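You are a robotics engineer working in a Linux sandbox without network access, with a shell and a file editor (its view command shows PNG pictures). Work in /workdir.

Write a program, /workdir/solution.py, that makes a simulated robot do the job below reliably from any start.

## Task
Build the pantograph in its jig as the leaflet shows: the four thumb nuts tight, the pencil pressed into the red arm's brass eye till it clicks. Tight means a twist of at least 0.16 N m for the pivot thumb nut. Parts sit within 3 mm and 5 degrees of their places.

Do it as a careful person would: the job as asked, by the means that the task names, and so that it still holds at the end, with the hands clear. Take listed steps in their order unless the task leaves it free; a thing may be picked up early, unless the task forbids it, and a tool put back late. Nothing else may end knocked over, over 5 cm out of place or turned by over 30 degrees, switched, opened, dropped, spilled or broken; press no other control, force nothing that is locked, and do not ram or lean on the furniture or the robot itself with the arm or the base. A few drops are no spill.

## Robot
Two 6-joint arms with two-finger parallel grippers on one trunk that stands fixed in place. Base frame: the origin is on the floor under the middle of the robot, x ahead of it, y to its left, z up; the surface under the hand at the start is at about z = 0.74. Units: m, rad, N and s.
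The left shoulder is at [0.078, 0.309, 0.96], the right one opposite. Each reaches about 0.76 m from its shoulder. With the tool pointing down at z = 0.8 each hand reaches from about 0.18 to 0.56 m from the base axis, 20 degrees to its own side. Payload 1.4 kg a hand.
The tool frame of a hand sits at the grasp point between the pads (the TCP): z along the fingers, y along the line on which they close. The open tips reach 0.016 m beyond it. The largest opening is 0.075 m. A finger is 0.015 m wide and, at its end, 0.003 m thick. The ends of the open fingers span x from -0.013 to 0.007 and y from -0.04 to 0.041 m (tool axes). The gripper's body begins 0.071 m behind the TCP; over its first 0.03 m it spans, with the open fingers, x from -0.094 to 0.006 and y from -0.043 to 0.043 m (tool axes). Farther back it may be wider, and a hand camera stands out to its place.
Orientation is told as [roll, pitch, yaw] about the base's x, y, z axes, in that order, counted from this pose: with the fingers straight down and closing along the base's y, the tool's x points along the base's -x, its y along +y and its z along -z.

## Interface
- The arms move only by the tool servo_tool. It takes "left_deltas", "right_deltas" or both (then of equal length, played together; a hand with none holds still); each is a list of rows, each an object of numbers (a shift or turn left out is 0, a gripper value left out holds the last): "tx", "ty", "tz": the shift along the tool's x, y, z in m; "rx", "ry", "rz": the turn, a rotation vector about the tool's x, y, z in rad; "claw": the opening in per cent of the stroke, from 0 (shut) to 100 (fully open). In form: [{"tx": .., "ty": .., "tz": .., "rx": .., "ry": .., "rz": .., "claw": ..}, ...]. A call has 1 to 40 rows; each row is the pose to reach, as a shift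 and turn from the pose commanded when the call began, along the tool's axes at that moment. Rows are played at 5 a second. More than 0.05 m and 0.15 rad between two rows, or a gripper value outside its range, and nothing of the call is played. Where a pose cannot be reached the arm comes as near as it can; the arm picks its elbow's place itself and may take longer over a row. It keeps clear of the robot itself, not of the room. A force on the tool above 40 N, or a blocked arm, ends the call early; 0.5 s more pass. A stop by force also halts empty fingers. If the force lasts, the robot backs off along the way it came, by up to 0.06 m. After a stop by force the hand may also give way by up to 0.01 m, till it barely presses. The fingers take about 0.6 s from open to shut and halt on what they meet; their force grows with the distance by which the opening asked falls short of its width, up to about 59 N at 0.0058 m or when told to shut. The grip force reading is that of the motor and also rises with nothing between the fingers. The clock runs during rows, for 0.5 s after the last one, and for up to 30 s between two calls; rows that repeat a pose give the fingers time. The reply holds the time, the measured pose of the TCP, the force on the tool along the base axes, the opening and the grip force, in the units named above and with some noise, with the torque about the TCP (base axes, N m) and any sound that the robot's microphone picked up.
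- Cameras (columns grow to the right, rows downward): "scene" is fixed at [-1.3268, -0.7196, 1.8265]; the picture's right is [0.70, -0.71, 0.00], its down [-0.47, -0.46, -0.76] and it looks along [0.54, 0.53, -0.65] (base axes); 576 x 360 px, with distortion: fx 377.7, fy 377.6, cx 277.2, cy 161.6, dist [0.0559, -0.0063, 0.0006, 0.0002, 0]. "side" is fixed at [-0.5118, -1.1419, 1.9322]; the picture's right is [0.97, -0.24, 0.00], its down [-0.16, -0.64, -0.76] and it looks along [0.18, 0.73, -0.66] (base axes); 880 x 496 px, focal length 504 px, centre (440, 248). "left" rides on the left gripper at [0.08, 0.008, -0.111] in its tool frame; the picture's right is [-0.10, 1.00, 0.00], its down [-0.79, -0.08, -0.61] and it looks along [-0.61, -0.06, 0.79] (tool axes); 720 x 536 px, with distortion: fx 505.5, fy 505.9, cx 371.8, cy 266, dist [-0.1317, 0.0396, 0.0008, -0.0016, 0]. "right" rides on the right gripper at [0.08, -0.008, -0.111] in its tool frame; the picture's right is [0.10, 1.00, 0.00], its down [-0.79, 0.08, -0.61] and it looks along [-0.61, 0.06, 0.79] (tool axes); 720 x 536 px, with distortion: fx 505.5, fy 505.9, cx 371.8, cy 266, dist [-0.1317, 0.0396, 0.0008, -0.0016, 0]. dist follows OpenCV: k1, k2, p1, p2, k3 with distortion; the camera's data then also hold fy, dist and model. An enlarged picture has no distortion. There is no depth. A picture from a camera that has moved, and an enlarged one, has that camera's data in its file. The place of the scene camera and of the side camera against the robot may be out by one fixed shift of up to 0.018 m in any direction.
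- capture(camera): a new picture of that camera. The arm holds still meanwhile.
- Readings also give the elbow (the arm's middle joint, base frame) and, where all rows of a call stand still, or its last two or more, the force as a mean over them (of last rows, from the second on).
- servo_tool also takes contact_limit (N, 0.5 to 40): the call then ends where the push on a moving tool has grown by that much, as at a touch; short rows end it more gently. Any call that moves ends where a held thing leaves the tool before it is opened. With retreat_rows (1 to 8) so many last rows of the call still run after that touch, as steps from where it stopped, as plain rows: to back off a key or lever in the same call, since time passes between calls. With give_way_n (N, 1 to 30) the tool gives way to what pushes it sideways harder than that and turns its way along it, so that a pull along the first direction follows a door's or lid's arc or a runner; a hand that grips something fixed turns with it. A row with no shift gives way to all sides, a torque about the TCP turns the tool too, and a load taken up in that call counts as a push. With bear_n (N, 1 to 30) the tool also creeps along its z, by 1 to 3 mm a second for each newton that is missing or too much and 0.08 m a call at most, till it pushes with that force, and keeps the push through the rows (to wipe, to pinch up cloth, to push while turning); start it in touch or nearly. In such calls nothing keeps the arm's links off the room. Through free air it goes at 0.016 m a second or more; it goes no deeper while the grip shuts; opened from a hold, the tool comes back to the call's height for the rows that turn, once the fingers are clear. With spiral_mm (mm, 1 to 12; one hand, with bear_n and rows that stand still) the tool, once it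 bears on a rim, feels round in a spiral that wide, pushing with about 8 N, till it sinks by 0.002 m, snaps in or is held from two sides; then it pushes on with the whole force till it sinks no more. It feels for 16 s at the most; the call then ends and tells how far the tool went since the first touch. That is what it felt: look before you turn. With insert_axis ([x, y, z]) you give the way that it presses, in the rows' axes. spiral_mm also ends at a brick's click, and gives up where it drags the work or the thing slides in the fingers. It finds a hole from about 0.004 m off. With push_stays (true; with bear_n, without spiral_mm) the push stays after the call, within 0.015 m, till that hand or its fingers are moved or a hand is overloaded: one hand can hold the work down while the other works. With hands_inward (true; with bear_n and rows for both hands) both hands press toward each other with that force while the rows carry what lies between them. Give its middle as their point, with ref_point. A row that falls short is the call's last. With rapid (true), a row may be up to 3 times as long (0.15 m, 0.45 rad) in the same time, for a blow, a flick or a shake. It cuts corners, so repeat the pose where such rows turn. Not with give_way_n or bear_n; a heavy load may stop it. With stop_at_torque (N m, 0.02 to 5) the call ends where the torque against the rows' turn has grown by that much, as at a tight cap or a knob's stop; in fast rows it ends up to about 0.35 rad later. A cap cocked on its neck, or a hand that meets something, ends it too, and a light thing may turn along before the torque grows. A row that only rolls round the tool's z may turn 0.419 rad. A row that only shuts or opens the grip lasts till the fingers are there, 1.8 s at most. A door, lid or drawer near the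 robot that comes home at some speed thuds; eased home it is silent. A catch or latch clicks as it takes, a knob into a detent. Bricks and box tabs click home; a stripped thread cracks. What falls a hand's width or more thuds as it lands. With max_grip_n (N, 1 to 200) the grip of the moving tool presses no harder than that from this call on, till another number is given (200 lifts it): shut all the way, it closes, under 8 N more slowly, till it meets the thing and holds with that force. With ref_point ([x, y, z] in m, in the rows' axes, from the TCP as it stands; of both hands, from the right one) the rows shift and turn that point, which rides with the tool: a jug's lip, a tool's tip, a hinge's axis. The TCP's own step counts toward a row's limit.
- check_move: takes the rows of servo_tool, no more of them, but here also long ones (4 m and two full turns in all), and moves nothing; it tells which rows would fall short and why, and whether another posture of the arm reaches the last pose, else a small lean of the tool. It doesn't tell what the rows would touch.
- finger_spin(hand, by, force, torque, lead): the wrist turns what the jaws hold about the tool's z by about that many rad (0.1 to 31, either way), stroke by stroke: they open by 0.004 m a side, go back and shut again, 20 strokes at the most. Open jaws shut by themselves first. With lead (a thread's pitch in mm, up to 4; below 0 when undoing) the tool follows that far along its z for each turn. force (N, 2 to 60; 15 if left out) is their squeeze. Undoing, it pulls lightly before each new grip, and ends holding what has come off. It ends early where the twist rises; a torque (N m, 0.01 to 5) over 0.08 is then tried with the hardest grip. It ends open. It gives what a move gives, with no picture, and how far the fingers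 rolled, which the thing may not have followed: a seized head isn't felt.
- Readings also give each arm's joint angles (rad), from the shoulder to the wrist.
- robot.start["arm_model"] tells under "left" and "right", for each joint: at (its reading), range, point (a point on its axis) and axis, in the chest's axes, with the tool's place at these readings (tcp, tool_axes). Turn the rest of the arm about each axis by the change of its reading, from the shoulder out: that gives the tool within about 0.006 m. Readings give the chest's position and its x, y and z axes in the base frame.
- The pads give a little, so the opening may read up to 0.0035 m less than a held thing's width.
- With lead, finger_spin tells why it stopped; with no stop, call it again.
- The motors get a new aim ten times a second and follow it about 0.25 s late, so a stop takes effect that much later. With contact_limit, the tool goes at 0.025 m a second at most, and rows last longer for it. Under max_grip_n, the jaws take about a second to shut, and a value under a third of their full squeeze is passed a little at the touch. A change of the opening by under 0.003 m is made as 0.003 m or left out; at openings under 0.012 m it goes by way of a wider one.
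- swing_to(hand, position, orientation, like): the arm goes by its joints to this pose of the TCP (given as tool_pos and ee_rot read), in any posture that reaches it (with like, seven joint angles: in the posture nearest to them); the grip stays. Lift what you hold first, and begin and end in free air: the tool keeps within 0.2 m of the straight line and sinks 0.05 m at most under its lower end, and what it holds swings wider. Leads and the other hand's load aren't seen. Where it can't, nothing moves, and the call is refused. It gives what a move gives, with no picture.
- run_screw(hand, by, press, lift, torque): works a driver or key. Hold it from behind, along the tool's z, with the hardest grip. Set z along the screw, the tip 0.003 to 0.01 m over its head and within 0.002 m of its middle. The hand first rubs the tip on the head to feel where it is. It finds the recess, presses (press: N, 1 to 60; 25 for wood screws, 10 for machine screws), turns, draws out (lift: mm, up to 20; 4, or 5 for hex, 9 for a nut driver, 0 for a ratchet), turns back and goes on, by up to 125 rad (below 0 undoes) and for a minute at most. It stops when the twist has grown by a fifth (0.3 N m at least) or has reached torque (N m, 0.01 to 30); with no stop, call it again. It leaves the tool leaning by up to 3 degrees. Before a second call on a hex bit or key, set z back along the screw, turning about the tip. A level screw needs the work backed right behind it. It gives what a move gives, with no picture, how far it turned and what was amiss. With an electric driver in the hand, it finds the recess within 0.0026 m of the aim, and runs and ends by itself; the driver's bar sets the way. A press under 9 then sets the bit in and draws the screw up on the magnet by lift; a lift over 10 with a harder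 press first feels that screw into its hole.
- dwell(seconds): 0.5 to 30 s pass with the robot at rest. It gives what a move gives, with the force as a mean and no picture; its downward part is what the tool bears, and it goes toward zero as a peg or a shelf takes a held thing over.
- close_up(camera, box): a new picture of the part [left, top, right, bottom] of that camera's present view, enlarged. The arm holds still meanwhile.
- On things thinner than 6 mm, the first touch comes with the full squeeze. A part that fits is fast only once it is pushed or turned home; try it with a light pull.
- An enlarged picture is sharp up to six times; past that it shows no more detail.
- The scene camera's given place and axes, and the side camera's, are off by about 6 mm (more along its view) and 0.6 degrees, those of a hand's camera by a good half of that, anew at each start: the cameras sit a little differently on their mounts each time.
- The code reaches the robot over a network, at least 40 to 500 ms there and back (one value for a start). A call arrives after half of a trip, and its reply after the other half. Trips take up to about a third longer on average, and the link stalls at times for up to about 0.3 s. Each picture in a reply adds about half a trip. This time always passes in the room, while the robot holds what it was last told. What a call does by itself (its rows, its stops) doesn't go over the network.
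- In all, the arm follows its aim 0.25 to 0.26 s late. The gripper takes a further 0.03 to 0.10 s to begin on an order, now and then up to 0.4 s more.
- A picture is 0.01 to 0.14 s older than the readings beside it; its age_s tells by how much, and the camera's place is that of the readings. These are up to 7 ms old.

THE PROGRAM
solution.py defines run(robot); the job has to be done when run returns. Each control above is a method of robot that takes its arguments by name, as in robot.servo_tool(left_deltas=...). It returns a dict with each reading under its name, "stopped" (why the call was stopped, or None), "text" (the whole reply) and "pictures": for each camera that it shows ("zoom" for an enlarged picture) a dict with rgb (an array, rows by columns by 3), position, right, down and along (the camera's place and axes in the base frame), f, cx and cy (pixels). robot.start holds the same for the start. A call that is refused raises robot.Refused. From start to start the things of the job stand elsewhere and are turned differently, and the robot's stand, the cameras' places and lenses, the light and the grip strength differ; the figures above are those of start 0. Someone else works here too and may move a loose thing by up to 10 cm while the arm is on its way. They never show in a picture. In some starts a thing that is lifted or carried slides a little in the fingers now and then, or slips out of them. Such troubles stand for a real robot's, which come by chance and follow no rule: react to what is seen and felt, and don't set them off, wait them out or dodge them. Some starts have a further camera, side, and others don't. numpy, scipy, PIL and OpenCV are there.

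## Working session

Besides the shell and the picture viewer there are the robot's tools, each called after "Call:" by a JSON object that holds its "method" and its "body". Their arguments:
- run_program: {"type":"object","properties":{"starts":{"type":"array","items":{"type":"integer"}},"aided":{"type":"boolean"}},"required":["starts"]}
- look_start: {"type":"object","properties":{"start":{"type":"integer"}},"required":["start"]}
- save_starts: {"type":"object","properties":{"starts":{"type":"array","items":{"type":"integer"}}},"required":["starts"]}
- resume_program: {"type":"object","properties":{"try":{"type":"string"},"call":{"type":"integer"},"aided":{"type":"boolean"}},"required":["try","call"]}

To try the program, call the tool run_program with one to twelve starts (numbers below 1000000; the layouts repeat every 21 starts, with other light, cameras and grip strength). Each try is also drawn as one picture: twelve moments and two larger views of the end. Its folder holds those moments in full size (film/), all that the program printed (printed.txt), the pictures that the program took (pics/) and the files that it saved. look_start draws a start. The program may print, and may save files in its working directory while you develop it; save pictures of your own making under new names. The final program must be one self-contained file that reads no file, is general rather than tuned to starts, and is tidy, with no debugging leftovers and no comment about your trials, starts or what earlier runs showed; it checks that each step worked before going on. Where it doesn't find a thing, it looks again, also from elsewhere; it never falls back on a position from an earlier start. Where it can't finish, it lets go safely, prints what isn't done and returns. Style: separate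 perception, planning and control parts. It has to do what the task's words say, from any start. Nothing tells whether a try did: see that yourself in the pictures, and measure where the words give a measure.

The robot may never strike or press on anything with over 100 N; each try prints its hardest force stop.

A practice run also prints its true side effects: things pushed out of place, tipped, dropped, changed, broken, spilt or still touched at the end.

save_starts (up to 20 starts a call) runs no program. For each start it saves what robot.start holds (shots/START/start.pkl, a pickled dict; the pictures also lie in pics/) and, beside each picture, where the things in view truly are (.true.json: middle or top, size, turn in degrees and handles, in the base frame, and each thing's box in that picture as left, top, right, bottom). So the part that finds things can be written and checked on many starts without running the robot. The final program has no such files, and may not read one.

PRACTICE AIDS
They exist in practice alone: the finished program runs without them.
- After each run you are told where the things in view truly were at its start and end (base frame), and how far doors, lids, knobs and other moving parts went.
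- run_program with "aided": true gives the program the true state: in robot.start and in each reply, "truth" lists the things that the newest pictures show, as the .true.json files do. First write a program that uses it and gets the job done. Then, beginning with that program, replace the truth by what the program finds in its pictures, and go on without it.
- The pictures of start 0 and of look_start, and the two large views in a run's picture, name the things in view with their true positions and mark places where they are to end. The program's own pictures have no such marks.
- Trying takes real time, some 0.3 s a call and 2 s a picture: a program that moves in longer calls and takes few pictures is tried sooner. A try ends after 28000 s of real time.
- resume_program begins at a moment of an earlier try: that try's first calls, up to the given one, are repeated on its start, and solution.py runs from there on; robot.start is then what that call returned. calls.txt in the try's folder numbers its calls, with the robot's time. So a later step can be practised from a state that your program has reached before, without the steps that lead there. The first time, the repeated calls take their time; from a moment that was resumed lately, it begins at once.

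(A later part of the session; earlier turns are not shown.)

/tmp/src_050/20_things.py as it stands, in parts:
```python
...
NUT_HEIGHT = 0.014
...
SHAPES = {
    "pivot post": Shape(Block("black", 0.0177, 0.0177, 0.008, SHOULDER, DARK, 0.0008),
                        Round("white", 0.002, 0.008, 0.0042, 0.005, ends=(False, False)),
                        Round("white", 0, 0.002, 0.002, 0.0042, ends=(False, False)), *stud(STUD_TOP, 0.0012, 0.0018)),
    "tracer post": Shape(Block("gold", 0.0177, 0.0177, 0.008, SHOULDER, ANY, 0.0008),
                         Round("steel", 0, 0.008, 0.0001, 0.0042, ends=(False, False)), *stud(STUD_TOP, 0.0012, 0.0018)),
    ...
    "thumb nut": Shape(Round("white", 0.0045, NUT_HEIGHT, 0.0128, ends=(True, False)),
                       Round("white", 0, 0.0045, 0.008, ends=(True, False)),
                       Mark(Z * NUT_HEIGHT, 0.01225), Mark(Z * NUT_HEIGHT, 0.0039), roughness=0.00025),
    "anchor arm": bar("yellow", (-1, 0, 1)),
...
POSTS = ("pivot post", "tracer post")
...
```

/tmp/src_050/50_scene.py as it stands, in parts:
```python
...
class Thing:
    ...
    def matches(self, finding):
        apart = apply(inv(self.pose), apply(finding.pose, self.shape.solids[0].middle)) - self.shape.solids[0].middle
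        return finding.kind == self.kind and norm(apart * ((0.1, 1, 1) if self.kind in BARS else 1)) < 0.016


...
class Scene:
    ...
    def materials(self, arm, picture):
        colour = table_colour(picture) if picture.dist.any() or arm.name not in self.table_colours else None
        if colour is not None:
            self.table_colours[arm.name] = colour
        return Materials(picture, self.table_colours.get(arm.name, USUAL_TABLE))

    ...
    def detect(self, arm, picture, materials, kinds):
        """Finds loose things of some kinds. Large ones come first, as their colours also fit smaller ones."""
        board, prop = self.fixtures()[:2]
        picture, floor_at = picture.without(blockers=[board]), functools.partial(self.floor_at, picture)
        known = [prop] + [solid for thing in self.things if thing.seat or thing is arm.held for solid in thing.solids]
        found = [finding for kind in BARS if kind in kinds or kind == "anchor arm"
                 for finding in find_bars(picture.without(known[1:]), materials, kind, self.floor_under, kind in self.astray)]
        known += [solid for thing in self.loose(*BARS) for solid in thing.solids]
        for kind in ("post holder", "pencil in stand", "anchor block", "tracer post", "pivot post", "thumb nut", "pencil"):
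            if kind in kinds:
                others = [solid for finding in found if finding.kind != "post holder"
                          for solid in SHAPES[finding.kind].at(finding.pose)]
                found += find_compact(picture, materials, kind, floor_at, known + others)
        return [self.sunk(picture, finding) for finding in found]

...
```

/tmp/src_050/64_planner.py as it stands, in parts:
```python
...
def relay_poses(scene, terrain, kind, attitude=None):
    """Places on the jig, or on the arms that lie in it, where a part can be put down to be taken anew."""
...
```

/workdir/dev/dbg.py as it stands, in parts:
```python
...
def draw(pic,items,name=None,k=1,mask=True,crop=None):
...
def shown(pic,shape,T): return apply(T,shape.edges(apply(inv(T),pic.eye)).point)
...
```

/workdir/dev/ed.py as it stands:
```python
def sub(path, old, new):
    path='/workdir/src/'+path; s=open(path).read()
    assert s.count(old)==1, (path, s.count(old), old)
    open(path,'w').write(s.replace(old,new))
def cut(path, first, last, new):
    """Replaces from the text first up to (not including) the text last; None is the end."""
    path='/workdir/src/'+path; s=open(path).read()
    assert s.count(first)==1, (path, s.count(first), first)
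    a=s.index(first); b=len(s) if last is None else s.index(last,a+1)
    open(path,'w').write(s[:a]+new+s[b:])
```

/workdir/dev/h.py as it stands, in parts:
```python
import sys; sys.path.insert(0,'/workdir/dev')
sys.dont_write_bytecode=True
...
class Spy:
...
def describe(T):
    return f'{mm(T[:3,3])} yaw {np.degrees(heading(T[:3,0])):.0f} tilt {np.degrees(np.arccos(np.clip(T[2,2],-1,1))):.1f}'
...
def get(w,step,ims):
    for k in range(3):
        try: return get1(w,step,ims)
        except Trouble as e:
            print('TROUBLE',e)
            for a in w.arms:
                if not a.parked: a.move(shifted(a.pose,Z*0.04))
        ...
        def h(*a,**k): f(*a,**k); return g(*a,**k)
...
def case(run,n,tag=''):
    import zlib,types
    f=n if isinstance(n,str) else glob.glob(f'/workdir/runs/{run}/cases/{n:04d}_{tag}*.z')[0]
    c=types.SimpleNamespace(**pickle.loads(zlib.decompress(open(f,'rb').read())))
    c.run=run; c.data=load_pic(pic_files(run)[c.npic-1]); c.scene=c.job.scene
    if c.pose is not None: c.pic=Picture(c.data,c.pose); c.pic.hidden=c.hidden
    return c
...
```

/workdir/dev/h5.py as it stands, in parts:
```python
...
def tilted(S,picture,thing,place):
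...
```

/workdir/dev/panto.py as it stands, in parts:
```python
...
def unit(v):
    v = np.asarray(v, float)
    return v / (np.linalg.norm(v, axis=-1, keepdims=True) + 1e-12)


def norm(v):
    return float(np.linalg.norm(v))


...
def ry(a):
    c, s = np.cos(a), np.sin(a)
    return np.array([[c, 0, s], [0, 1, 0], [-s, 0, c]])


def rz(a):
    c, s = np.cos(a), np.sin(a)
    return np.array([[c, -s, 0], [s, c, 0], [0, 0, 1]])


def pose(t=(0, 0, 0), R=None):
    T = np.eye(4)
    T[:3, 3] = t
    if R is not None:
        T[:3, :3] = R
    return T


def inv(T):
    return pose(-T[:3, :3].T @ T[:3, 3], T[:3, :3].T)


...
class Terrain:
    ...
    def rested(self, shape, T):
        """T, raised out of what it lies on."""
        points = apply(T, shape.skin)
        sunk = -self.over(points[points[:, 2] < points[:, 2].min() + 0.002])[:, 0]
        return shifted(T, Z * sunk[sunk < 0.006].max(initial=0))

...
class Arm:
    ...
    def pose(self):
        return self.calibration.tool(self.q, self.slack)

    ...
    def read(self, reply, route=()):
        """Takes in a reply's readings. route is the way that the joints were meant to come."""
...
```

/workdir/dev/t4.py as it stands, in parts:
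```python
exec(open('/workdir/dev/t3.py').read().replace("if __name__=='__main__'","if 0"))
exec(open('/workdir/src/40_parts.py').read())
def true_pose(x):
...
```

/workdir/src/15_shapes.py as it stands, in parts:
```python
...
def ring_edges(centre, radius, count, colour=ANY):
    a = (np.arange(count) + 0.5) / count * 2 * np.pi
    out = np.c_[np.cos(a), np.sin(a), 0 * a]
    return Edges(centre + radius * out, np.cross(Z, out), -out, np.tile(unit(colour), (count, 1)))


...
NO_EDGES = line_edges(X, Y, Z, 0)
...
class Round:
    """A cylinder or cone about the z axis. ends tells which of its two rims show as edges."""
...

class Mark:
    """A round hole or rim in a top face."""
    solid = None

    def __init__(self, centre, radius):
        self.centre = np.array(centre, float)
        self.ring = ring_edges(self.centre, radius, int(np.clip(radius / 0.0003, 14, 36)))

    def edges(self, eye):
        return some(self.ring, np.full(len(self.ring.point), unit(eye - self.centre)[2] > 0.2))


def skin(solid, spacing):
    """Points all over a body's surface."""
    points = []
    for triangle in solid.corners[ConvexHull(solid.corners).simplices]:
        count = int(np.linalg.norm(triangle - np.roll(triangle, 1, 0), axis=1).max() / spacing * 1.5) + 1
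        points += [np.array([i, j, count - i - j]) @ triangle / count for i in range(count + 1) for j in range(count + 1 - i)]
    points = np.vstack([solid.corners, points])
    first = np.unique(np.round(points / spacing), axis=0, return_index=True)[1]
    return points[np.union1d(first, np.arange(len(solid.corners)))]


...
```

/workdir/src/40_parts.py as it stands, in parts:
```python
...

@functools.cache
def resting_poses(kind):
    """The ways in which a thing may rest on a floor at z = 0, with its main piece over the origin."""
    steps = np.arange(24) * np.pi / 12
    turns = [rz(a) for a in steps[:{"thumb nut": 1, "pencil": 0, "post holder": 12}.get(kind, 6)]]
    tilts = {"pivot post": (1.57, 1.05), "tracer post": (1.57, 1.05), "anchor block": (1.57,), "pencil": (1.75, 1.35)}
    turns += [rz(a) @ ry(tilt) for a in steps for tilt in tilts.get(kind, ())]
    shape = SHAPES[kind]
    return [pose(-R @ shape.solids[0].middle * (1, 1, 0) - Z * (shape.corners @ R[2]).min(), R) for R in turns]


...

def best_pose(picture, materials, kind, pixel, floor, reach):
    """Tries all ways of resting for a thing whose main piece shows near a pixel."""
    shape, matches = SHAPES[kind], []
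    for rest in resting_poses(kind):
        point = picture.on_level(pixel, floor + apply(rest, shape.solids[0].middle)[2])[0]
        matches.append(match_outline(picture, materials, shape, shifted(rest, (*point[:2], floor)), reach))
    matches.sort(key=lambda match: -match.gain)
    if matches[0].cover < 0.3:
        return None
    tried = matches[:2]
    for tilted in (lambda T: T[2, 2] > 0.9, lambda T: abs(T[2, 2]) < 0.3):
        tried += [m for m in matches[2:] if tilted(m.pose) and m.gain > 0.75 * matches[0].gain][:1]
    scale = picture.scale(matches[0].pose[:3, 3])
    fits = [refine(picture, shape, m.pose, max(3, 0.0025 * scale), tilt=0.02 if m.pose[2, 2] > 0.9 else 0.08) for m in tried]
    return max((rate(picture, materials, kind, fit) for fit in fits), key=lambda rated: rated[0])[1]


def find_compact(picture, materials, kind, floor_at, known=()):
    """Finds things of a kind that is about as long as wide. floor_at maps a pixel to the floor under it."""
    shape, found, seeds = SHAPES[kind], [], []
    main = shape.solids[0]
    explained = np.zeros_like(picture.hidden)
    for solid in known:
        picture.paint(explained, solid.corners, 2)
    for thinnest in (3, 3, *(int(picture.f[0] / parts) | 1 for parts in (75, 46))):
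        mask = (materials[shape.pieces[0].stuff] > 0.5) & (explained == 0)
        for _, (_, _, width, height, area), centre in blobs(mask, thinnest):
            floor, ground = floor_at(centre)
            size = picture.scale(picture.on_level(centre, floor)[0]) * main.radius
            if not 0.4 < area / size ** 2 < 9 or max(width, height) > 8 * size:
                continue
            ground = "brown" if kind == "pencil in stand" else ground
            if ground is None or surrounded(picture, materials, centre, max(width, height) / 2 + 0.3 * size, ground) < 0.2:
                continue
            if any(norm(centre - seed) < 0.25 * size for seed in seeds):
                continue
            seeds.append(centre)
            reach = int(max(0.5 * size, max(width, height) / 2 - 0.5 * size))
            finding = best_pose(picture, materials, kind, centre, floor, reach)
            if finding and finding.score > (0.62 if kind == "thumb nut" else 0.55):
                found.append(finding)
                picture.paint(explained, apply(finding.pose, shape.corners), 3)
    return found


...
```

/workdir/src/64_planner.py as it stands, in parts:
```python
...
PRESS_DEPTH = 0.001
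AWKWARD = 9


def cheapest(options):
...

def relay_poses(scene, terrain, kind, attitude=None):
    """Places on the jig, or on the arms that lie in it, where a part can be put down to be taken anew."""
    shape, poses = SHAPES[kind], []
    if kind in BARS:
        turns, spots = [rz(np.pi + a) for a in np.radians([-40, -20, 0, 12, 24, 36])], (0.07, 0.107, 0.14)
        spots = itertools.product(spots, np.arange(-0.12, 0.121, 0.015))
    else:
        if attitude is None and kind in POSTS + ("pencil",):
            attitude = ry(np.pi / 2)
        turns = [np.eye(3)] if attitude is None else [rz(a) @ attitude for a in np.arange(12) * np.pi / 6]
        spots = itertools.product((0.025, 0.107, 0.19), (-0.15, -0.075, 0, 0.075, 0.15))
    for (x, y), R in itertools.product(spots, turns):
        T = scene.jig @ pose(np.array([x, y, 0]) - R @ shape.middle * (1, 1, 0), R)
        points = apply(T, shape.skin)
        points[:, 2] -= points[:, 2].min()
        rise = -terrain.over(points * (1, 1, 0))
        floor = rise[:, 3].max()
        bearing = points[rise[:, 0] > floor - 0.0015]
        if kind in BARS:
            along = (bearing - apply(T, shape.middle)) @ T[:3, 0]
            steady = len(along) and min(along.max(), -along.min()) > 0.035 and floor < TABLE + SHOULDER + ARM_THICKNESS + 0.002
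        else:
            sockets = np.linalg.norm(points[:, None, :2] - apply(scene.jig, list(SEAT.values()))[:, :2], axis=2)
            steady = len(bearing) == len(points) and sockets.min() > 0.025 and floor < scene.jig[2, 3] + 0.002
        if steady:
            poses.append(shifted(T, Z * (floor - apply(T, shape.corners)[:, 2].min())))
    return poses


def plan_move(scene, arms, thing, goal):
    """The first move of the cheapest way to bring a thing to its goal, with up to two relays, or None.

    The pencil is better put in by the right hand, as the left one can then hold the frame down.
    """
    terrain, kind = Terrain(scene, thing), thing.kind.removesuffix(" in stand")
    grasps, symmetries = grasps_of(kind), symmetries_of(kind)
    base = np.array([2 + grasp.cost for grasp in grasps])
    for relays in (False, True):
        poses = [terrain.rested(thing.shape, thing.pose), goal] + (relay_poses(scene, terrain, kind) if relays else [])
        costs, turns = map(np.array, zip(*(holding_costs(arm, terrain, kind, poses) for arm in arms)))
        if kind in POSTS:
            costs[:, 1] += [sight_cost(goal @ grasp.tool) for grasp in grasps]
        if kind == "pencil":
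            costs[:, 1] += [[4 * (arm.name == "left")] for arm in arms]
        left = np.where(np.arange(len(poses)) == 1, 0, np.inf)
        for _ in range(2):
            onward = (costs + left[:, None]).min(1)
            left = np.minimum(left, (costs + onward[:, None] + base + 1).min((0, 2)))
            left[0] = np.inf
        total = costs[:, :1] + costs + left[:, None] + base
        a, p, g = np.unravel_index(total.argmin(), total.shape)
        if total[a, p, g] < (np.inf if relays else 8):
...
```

View /workdir/m1.png

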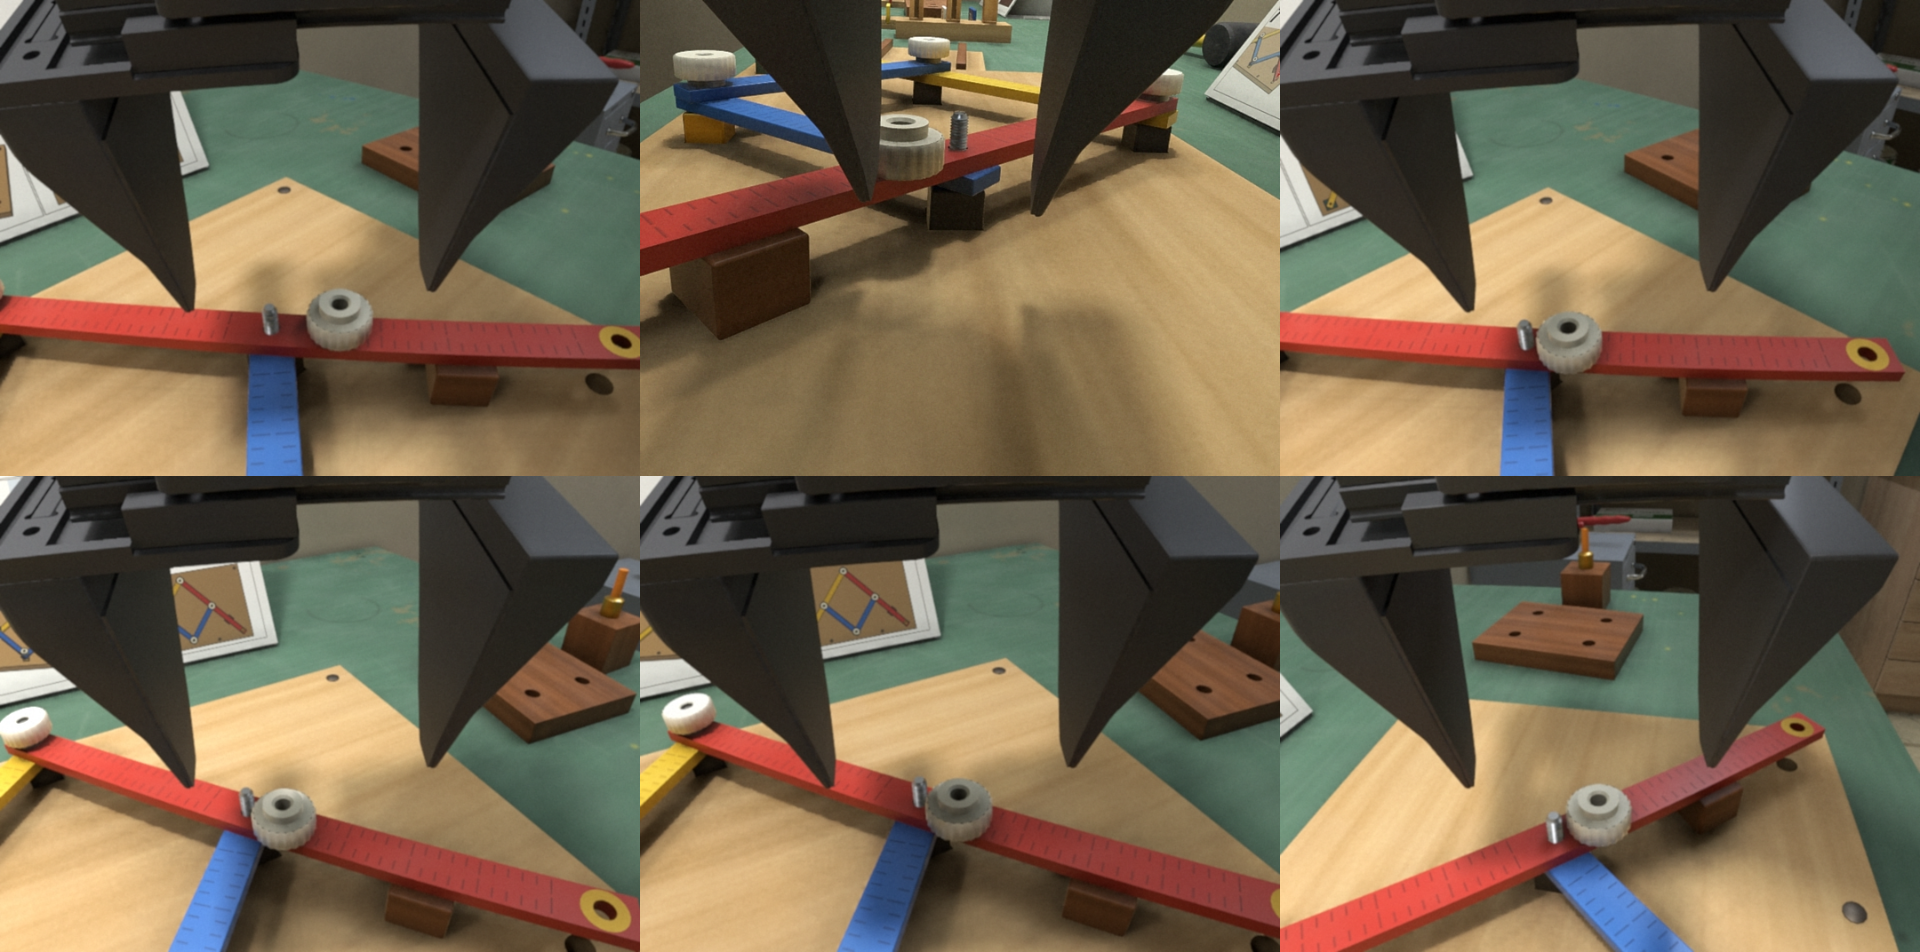

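```bash
cd /workdir && python - <<'EOF'
import sys; sys.path.insert(0,'/workdir/dev')
from ed import *
cut('15_shapes.py','class Mark:','def skin(','''class Mark:
    """A round hole or rim that shows from above or, with a side of -1, from below."""
    solid = None

    def __init__(self, centre, radius, side=1):
        self.centre, self.side = np.array(centre, float), side
        self.ring = ring_edges(self.centre, radius, int(np.clip(radius / 0.0003, 14, 36)))

    def edges(self, eye):
        return self.ring if self.side * unit(eye - self.centre)[2] > 0.2 else NO_EDGES


''')
sub('20_things.py','''                       Round("white", 0, 0.0045, 0.008, ends=(True, False)),
                       Mark(Z * NUT_HEIGHT, 0.01225), Mark(Z * NUT_HEIGHT, 0.0039), roughness=0.00025),''','''                       Round("white", 0, 0.0045, 0.008, ends=(True, False), creases=True),
                       Mark(Z * NUT_HEIGHT, 0.01225), Mark(Z * NUT_HEIGHT, 0.0039),
                       Mark(Z * 0.0137, 0.0128, -1), Mark(0 * Z, 0.0039, -1), roughness=0.00025),''')
cut('40_parts.py','@functools.cache\ndef resting_poses','    shape = SHAPES[kind]\n    return [pose(-R','''@functools.cache
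def resting_poses(kind, astray):
    """The ways in which a thing may rest on a floor at z = 0, with its main piece over the origin."""
    steps = np.arange(24) * np.pi / 12
    turns = [rz(a) for a in steps[:{"thumb nut": 1, "pencil": 0, "post holder": 12}.get(kind, 6)]]
    tilts = {"pivot post": (1.57, 1.05), "tracer post": (1.57, 1.05), "anchor block": (1.57,), "pencil": (1.75, 1.35)}
    turns += [rz(a) @ ry(tilt) for a in steps for tilt in tilts.get(kind, ())]
    if kind == "thumb nut" and astray:
        turns += [ry(np.pi)] + [rz(a) @ ry(1.57) for a in steps]
''')
sub('40_parts.py','def best_pose(picture, materials, kind, pixel, floor, reach):\n    """Tries all ways of resting for','def best_pose(picture, materials, kind, rests, pixel, floor, reach):\n    """Tries the ways of resting for')
sub('40_parts.py','for rest in resting_poses(kind):','for rest in rests:')
sub('40_parts.py','''    for tilted in (lambda T: T[2, 2] > 0.9, lambda T: abs(T[2, 2]) < 0.3):
        tried += [m for m in matches[2:] if tilted(m.pose) and m.gain > 0.75 * matches[0].gain][:1]''','''    for upright in (1, 0, -1):
        tried += [m for m in matches[2:] if abs(m.pose[2, 2] - upright) < 0.3 and m.gain > 0.75 * matches[0].gain][:1]''')
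sub('40_parts.py','tilt=0.02 if m.pose[2, 2] > 0.9 else 0.08) for m in tried]','0.02 if abs(m.pose[2, 2]) > 0.9 else 0.08) for m in tried]')
sub('40_parts.py','def find_compact(picture, materials, kind, floor_at, known=()):','def find_compact(picture, materials, kind, floor_at, known, astray):')
sub('40_parts.py','best_pose(picture, materials, kind, centre, floor, reach)','best_pose(picture, materials, kind, resting_poses(kind, astray), centre, floor, reach)')
sub('50_scene.py','floor_at, known + others)','floor_at, known + others, kind in self.astray)')
sub('64_planner.py','''        poses = [terrain.rested(thing.shape, thing.pose), goal] + (relay_poses(scene, terrain, kind) if relays else [])
''','''        poses = [terrain.rested(thing.shape, thing.pose), goal]
        if relays:
            poses += relay_poses(scene, terrain, kind, ON_SIDE if kind in POSTS + ("pencil",) else None)
        if relays and thing.pose[2, 2] < -0.9:
            poses += relay_poses(scene, terrain, kind, ON_SIDE)
''')
sub('64_planner.py','''        if attitude is None and kind in POSTS + ("pencil",):
            attitude = ry(np.pi / 2)
''','')
sub('64_planner.py','def relay_poses(scene, terrain, kind, attitude=None):\n    """Places on the jig, or on the arms that lie in it, where a part can be put down to be taken anew."""','def relay_poses(scene, terrain, kind, attitude):\n    """Places on the jig, or on the arms in it, where a part can be put down: upright, or in an attitude at any yaw."""')
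sub('64_planner.py','AWKWARD = 9\n','AWKWARD = 9\nON_SIDE = ry(np.pi / 2)\n')
EOF
python dev/build.py; cat > /tmp/un2.py <<'EOF'
exec(open('/workdir/dev/h.py').read())
import time
ims=[]
for n,t in((922,'search'),(928,'measure'),(951,'search'),(964,'search'),(966,'search'),(976,'search')):
    c=case('050_start81',n,t); S=c.scene; arm=c.__dict__.get('arm',c.job.arms[0])
    m=S.materials(arm,c.pic)
    f=find_compact(c.pic,m,'thumb nut',lambda p:(0.786,'wood'),[],True)
    print(n,[(round(x.score,2),describe(inv(S.jig)@x.pose)) for x in f])
    ims.append(cv2.resize(draw(c.pic,[(shown(c.pic,SHAPES['thumb nut'],x.pose),(0,0,255)) for x in f]),(640,476)))
cv2.imwrite('/workdir/m1.png',np.vstack([np.hstack(ims[:3]),np.hstack(ims[3:])]))
# upright nuts with astray on
cnt=Counter()
for s in (70,72,74,76,78,80):
    for f in sorted(glob.glob(f'/workdir/runs/050_start{s}/cases/*_search.z')):
        c=case(f'050_start{s}',f); S=c.scene
        if 'thumb nut' not in c.kinds: continue
        m=S.materials(c.arm,c.pic); a=S.detect(c.arm,c.pic,m,('thumb nut',)); S.astray.add('thumb nut'); b=S.detect(c.arm,c.pic,m,('thumb nut',))
        a=[x for x in a if x.kind=='thumb nut']; b=[x for x in b if x.kind=='thumb nut']
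        cnt['before']+=len(a); cnt['after']+=len(b)
        for x in b:
            if x.pose[2,2]<0.9: print(s,c.n,c.caller,round(x.score,2),describe(x.pose),round(norm(x.pose[:3,3]-c.pic.eye),2),'was',[round(y.score,2) for y in a if norm(y.pose[:2,3]-x.pose[:2,3])<0.02])
print(cnt)
EOF
python /tmp/un2.py
```

```text
922 [(np.float64(0.79), '[  88.  -109.3   39.9] yaw 171 tilt 179.6')]
928 [(np.float64(0.72), '[107.   87.1  25.9] yaw -2 tilt 1.3')]
951 [(np.float64(0.76), '[ 91.8 -99.7  39.9] yaw -174 tilt 179.4')]
964 [(np.float64(0.78), '[ 92.  -99.5  39.9] yaw -176 tilt 179.3')]
966 [(np.float64(0.63), '[ 92.2 -99.5  39.8] yaw 179 tilt 179.5')]
976 [(np.float64(0.81), '[ 91.9 -99.6  39.9] yaw -177 tilt 179.3')]
72 45 survey 0.63 [822.4 143.5 752.3] yaw 37 tilt 89.5 0.58 was [np.float64(0.62)]
76 693 inspect 0.67 [368.1 283.8 773.2] yaw 3 tilt 95.0 0.2 was []
76 697 inspect 0.7 [368.  283.7 773.2] yaw 1 tilt 95.2 0.2 was []
76 701 inspect 0.67 [367.6 284.4 772.8] yaw 15 tilt 92.4 0.2 was []
76 705 inspect 0.74 [351.7 283.1 772. ] yaw 1 tilt 88.0 0.2 was []
76 709 inspect 0.68 [367.9 283.8 773.1] yaw 1 tilt 94.2 0.2 was []
76 713 inspect 0.69 [367.9 283.7 773.1] yaw 1 tilt 94.4 0.2 was []
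76 717 inspect 0.68 [368.1 283.8 773.3] yaw 2 tilt 95.6 0.2 was []
76 721 inspect 0.67 [367.7 283.9 772.9] yaw 2 tilt 93.0 0.2 was []
76 734 inspect 0.69 [351.6 283.2 772.4] yaw 1 tilt 89.9 0.2 was []
76 760 seek 0.62 [ 429.5 -273.1  752. ] yaw -75 tilt 87.3 0.53 was []
78 55 inspect 0.65 [ 412.4 -376.5  754. ] yaw 173 tilt 179.6 0.44 was [np.float64(0.66)]
80 120 inspect 0.68 [364.8 396.8 772.9] yaw -1 tilt 93.2 0.2 was []
80 195 inspect 0.75 [435.8 469.1 772. ] yaw 28 tilt 87.7 0.2 was []
Counter({'after': 213, 'before': 201})
```

View /workdir/m1.png

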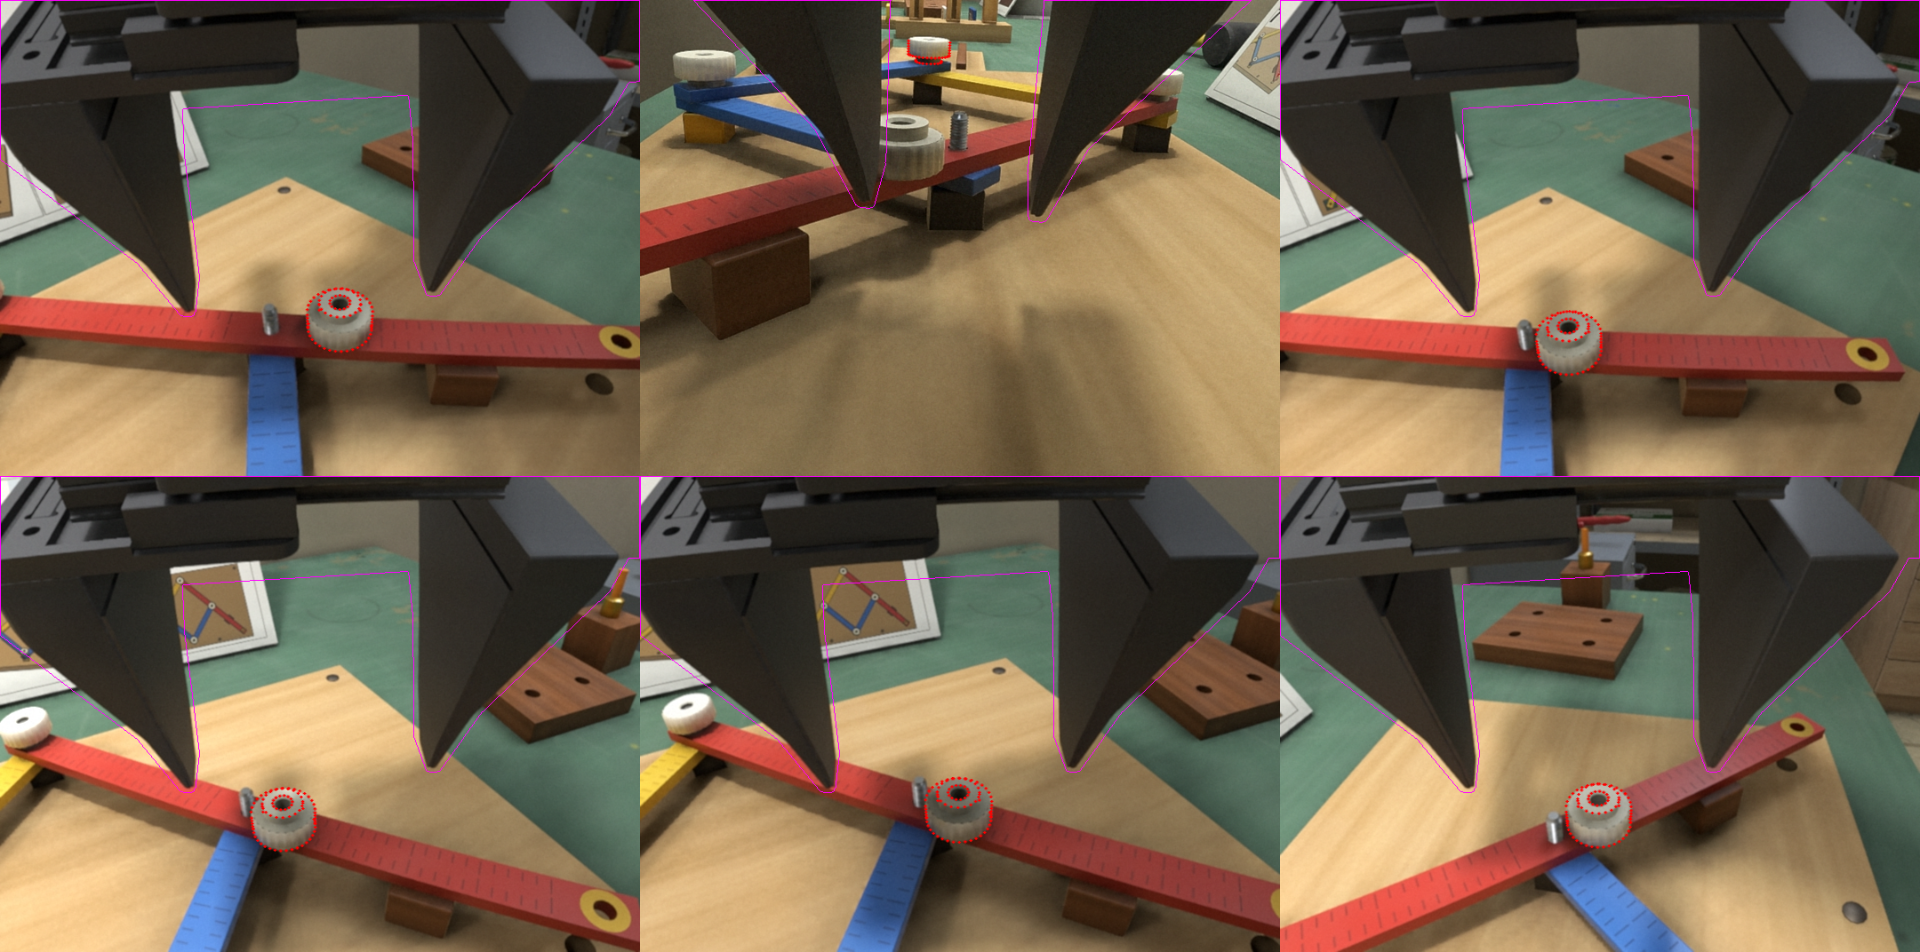

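```bash
cd /workdir; ls; wc -l src/*.py; cat src/90_job.py
```

```text
dev
dump.py
m1.png
m2.png
m3.png
mont.py
pics
rot.py
runs
shots
solution.py
src
start0
   150 src/10_geometry.py
   159 src/15_shapes.py
    93 src/20_things.py
   108 src/25_robot.py
   177 src/30_vision.py
    72 src/35_jig.py
   230 src/40_parts.py
    80 src/45_calibration.py
   280 src/50_scene.py
    62 src/60_terrain.py
    97 src/62_grasps.py
   276 src/64_planner.py
   227 src/70_arm.py
   269 src/80_worker.py
   177 src/85_skills.py
   314 src/90_job.py
  2771 total
# ----------------------------------------------------------------------------
# The job: the leaflet's steps, each one checked, and what is done when one goes wrong
# ----------------------------------------------------------------------------

MOST_FAILURES = 10
SEATED_WITHIN = 0.002


def kinds_for(step):
    return ("pencil in stand", "pencil") if step.kind == "pencil" else (step.kind,)


class Job(Fitter):
    def __init__(self, robot):
        super().__init__(robot)
        self.setbacks = (Trouble, robot.Refused)
        self.ready, self.done, self.failures = False, set(), Counter()
        self.last_place = None

    def first_move(self, thing, step):
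        """The first move that brings a part to its place, or a rough pinch where it is hard to grasp, or None."""
        move = plan_move(self.scene, self.arms, thing, self.scene.jig @ step.place)
        if thing.kind not in BARS and (move is None or move.strain > AWKWARD):
            pinch = plan_pinch(self.scene, self.arms, thing)
            if pinch and (move is None or pinch.strain < move.strain):
                return pinch
        return move

    def choose(self, step):
        """The loose part that is best taken for a step: after a failure, one that lies at the step's place."""
        goal = self.scene.jig @ step.place

        def found():
            return self.scene.loose(*kinds_for(step))

        def cost(thing):
            move = plan_move(self.scene, self.arms, thing, goal)
            return (move.cost if move else 2 * AWKWARD) - 12 * min(thing.score, 0.7)

        if not found() and self.last_place is not None:
            self.seek(kinds_like(step.kind), self.last_place, found)
        if not found():
            self.survey(self.arms, kinds_like(step.kind), found)
        if not found():
            raise Trouble(f"no {step.kind} is found")
        fallen = [thing for thing in found() if self.failures[step.name] and norm((thing.middle - goal[:3, 3])[:2]) < 0.035]
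        left = STOCK.get(step.kind, 1) - sum(thing.kind == step.kind for thing in self.scene.things if thing.seat)
        likely = fallen or found()[:max(left, 1)]
        return min(likely, key=cost) if len(likely) > 1 else likely[0]

    def find(self, step):
        """Chooses a part, and makes sure by a close look that it is still there. Tells it and its first move."""
        checked = []
        for _ in range(10):
            thing = self.choose(step)
            move, self.last_place = self.first_move(thing, step), thing.middle
            if thing in checked:
                return thing, move
            arm, tool = (move.arm, thing.pose @ move.grasp.tool) if move else (self.nearest_arm(thing.middle), None)
            checked += self.inspect(arm, thing, tool)
            checked += [thing] * (thing.misses > 1)
        raise Trouble(f"no {step.kind} is found")

    def occupant(self, step):
        """The peg that an earlier attempt has left in or on a step's socket, or None."""
        if step.kind not in PEGS or not self.failures[step.name]:
            return None
        peg = Thing(step.kind, self.scene.jig @ step.place)
        arm = self.nearest_arm(peg.middle)
        pictures = list(self.views_of(arm, peg, peg.pose, (0, 0.6, -0.6)))
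        return self.scene.occupant(arm, pictures, peg) if pictures else None

    def fetch(self, step):
        """Brings a part over its place, by way of the jig where it has to be taken anew."""
        occupant = self.occupant(step)
        for _ in range(6):
            thing, move = (occupant, self.first_move(occupant, step)) if occupant else self.find(step)
            occupant = None
            drag = plan_drag(self.scene, self.arms, thing) if move is None or move.strain > AWKWARD + 3 else None
            if drag:
                self.drag(thing, drag)
                continue
            if move is None:
                self.scene.doubt(thing)
                break
            self.pick(thing, move)
            if move.goal is None:
                self.set_down(move.arm)
                continue
            self.carry(move.arm, move.goal)
            if move.final:
                return move
            self.lay_down(move.arm, move.goal)
            self.let_go(move.arm)
        raise Trouble(f"the {step.kind} cannot be brought to its place")

    def height_in_place(self, arm, thing, step):
        """How far a thing stands above its place, or None if it is not seen there from any of three sides.

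        A peg that leans toward the camera looks much like an upright one, so a poor sight of it needs a second one.
        """
        place = nearest_alike(thing.kind, self.scene.jig @ step.place, thing.pose)
        heights = []
        for picture in self.views_of(arm, thing, place, (None, 0.55, -0.55)):
            fit = self.scene.measure_seated(picture, thing, place)
            off = apply(fit.pose - place, thing.shape.middle)
            if fit.support > 0.6 and fit.count > 20 and norm(off[:2]) < 0.003 and off[2] > -0.003:
                if thing.kind not in PEGS or fit.support > 0.8 or any(abs(off[2] - height) < 0.003 for height in heights):
                    thing.pose = shifted(place, Z * off[2])
                    return off[2]
                heights.append(off[2])
        return None

    def confirm(self, arm, thing, step):
        """Makes sure by sight that a thing sits in its place. One that hangs part way down is pressed home."""
        height = self.height_in_place(arm, thing, step)
        if height is not None and SEATED_WITHIN < height < (np.inf if step.studs else 0.0065):
            holes = [apply(inv(thing.pose) @ self.scene.jig, SEAT[stud])[0] for stud in step.studs]
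            for x in [hole - np.copysign(0.03, hole) for hole in holes] or [0]:
                arm = self.press(apply(thing.pose, (x, 0, thing.shape.corners[:, 2].max())))
            height = self.height_in_place(arm, thing, step)
        if height is None or height > SEATED_WITHIN + 0.001:
            self.find_anew(thing)
            raise Trouble(f"the {thing.kind} does not sit in its place")
        thing.pose, thing.seat = shifted(thing.pose, -Z * height), step.name

    def perform(self, step):
        {"pencil": self.fit_pencil, "thumb nut": self.fit_nut, "joint": self.bed_down}.get(step.kind, self.fit_part)(step)
        self.done.add(step.name)

    def place(self, step):
        """Puts a part in its place, unless it is there already. Tells the part, and a hand that is near it."""
        thing = self.scene.seated(step.name)
        if thing:
            return thing, self.nearest_arm(thing.middle)
        move = self.fetch(step)
        thing = move.arm.held
        if step.kind in PEGS:
            self.plug(move.arm, move.goal)
        elif step.kind in BARS:
            self.thread(move.arm, move.goal, step.studs)
        else:
            self.cap(move.arm, move.goal)
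        thing.seat = step.name
        self.let_go(move.arm)
        return thing, move.arm

    def clear_socket(self, step):
        """Takes away an arm that has come to lie over a peg's place."""
        for bar in self.scene.loose(*BARS):
            over = abs(apply(inv(bar.pose) @ self.scene.jig, SEAT[step.name])[:2]) < bar.shape.pieces[0].half[:2] + 0.016
            move = over.all() and plan_move(self.scene, self.arms, bar, bar.pose)
            if move:
                self.pick(bar, move)
                self.set_down(move.arm)

    def fit_part(self, step):
        if step.kind in PEGS:
            self.clear_socket(step)
        thing, arm = self.place(step)
        self.confirm(arm, thing, step)

    def fit_nut(self, step):
        """A nut is lifted again only if it is seen perched on the stud's tip, as it may have caught the thread."""
        nut, arm = self.place(step)
        height = self.height_in_place(arm, nut, step)
        if height is None:
            self.scene.doubt(nut)
        elif height > THREAD_LENGTH + 0.0035:
            nut.seat = None
            raise Trouble("the nut is not on its stud")
        arm = self.tighten(nut, self.scene.jig @ step.place)
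        if not self.is_down(arm, nut, step) and not self.is_down(self.press_nut(nut), nut, step):
            raise Trouble("the nut is not down on the arms")

    def is_down(self, arm, nut, step):
        height = self.height_in_place(arm, nut, step)
        return height is not None and height < SEATED_WITHIN + 0.0005

    def press_nut(self, nut):
        return self.press(apply(nut.pose, Z * NUT_HEIGHT))

    def fit_pencil(self, step):
        """A pencil that already stands in the eye is not lifted again, as the whole frame might come with it."""
        pencil = self.scene.seated(step.name)
        if pencil:
            move = plan_move(self.scene, self.arms, pencil, pencil.pose)
            if move is None:
                raise Trouble("no hand can press the pencil")
            self.take_hold(pencil, move)
        else:
            move = self.fetch(step)
            pencil = move.arm.held
            self.enter_eye(move.arm, move.goal)
        pencil.seat = step.name
        with self.frame_held_down(move.arm):
            clicked = self.press_home(move.arm, move.goal)
        if not clicked:
            self.confirm(move.arm, pencil, step)
            raise Trouble("the pencil does not click in")

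    @contextlib.contextmanager
    def frame_held_down(self, busy):
        """A push on the eye levers the frame up, so the left hand leans on the left joint while the right one is busy."""
        right, left = self.arms
        plan = plan_press(self.scene, [left], apply(self.scene.seated("left nut").pose, Z * NUT_HEIGHT))
        helping = busy is right and plan is not None
        if helping:
            self.lean_on(plan, 10)
        yield
        if helping:
            left.rise(HOVER)

    def bed_down(self, step):
        """Presses a joint into its socket, out of which the pencil's push may have levered it."""
        nut_step = next(other for other in NUT_STEPS if other.studs == step.studs)
        nut = self.scene.seated(nut_step.name)
        if not self.is_down(self.press_nut(nut), nut, nut_step):
            raise Trouble("the joint does not go down in its socket")

    def regroup(self, step):
        """After a setback: gets the hands empty and clear, and finds what has fallen."""
        if step.kind in BARS:
            self.scene.astray.add(step.kind)
            self.reopen_posts(step)
        for arm in self.arms:
            if not arm.parked:
                arm.troubles.append(arm.pose)
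            if arm.held and arm.held.seat is None and arm.empty:
                self.recover_fallen(arm, step)
            else:
                self.release(arm)

    def reopen_posts(self, step):
        """An arm that did not go on may have disturbed its posts, so those that are still bare are checked again."""
        covered = {stud for group in LEAFLET for other in group if other.name in self.done for stud in other.studs}
        self.done -= set(step.studs) - covered

    def find_anew(self, thing):
        """Forgets where a thing was, and searches for it round there."""
        self.scene.things = [other for other in self.scene.things if other is not thing]
        self.scene.astray.add(thing.kind)
        count = len(self.scene.loose(thing.kind))
        self.seek(kinds_like(thing.kind), thing.middle * (1, 1, 0) + Z * TABLE, lambda: len(self.scene.loose(thing.kind)) > count)

    def release(self, arm):
        if arm.held is None:
            if arm.pose[2, 3] < CRUISE:
                arm.rise(HOVER, opening=arm.opening + FINGER_ROOM, fingers_first=True)
        elif arm.held.seat or arm.empty:
            self.let_go(arm)
        else:
            self.set_down(arm)

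    def recover_fallen(self, arm, step):
        """Finds what has slipped out of a hand. Over its place, it may have fallen into it."""
        thing = arm.held
        thing.pose, arm.held = arm.load, None
        arm.rise(0.03, opening=STROKE)
        near = thing.kind == step.kind and norm(apply(self.scene.jig @ step.place - thing.pose, thing.shape.middle)) < 0.06
        if near and self.height_in_place(arm, thing, step) is not None:
            thing.seat = step.name
        else:
            self.find_anew(thing)

    def set_down(self, arm):
        arm.rise(0.03, 0.008)
        goal = plan_set_down(self.scene, arm)
        if goal is None:
            goal = self.origins[arm.held.kind]
        self.carry(arm, goal)
        self.lay_down(arm, goal)
        self.let_go(arm)

    def next_step(self):
        """The step of the leaflet's first unfinished picture that has failed least."""
        for group in LEAFLET:
            steps = [step for step in group if step.name not in self.done]
            if steps:
                return min(steps, key=lambda step: self.failures[step.name] // 2)
        return None

    def build(self):
        upset = None
        while (step := self.next_step()) and self.failures[step.name] < MOST_FAILURES:
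            try:
                if upset:
                    self.regroup(upset)
                    upset = None
                elif not self.ready:
                    self.prepare()
                    self.ready = True
                else:
                    self.perform(step)
            except self.setbacks as setback:
                print(f"{step.name}: {setback}")
                self.failures[step.name] += 1
                upset = step

    def withdraw(self):
        for arm in self.arms:
            for action in (self.release, self.park):
                try:
                    action(arm)
                except self.setbacks as setback:
                    print(f"withdrawing the {arm.name} arm: {setback}")


def run(robot):
    job = Job(robot)
    job.build()
    job.withdraw()
    undone = [step.name for group in LEAFLET for step in group if step.name not in job.done]
    print("Not done: " + ", ".join(undone) if undone else "The pantograph is built.")
```

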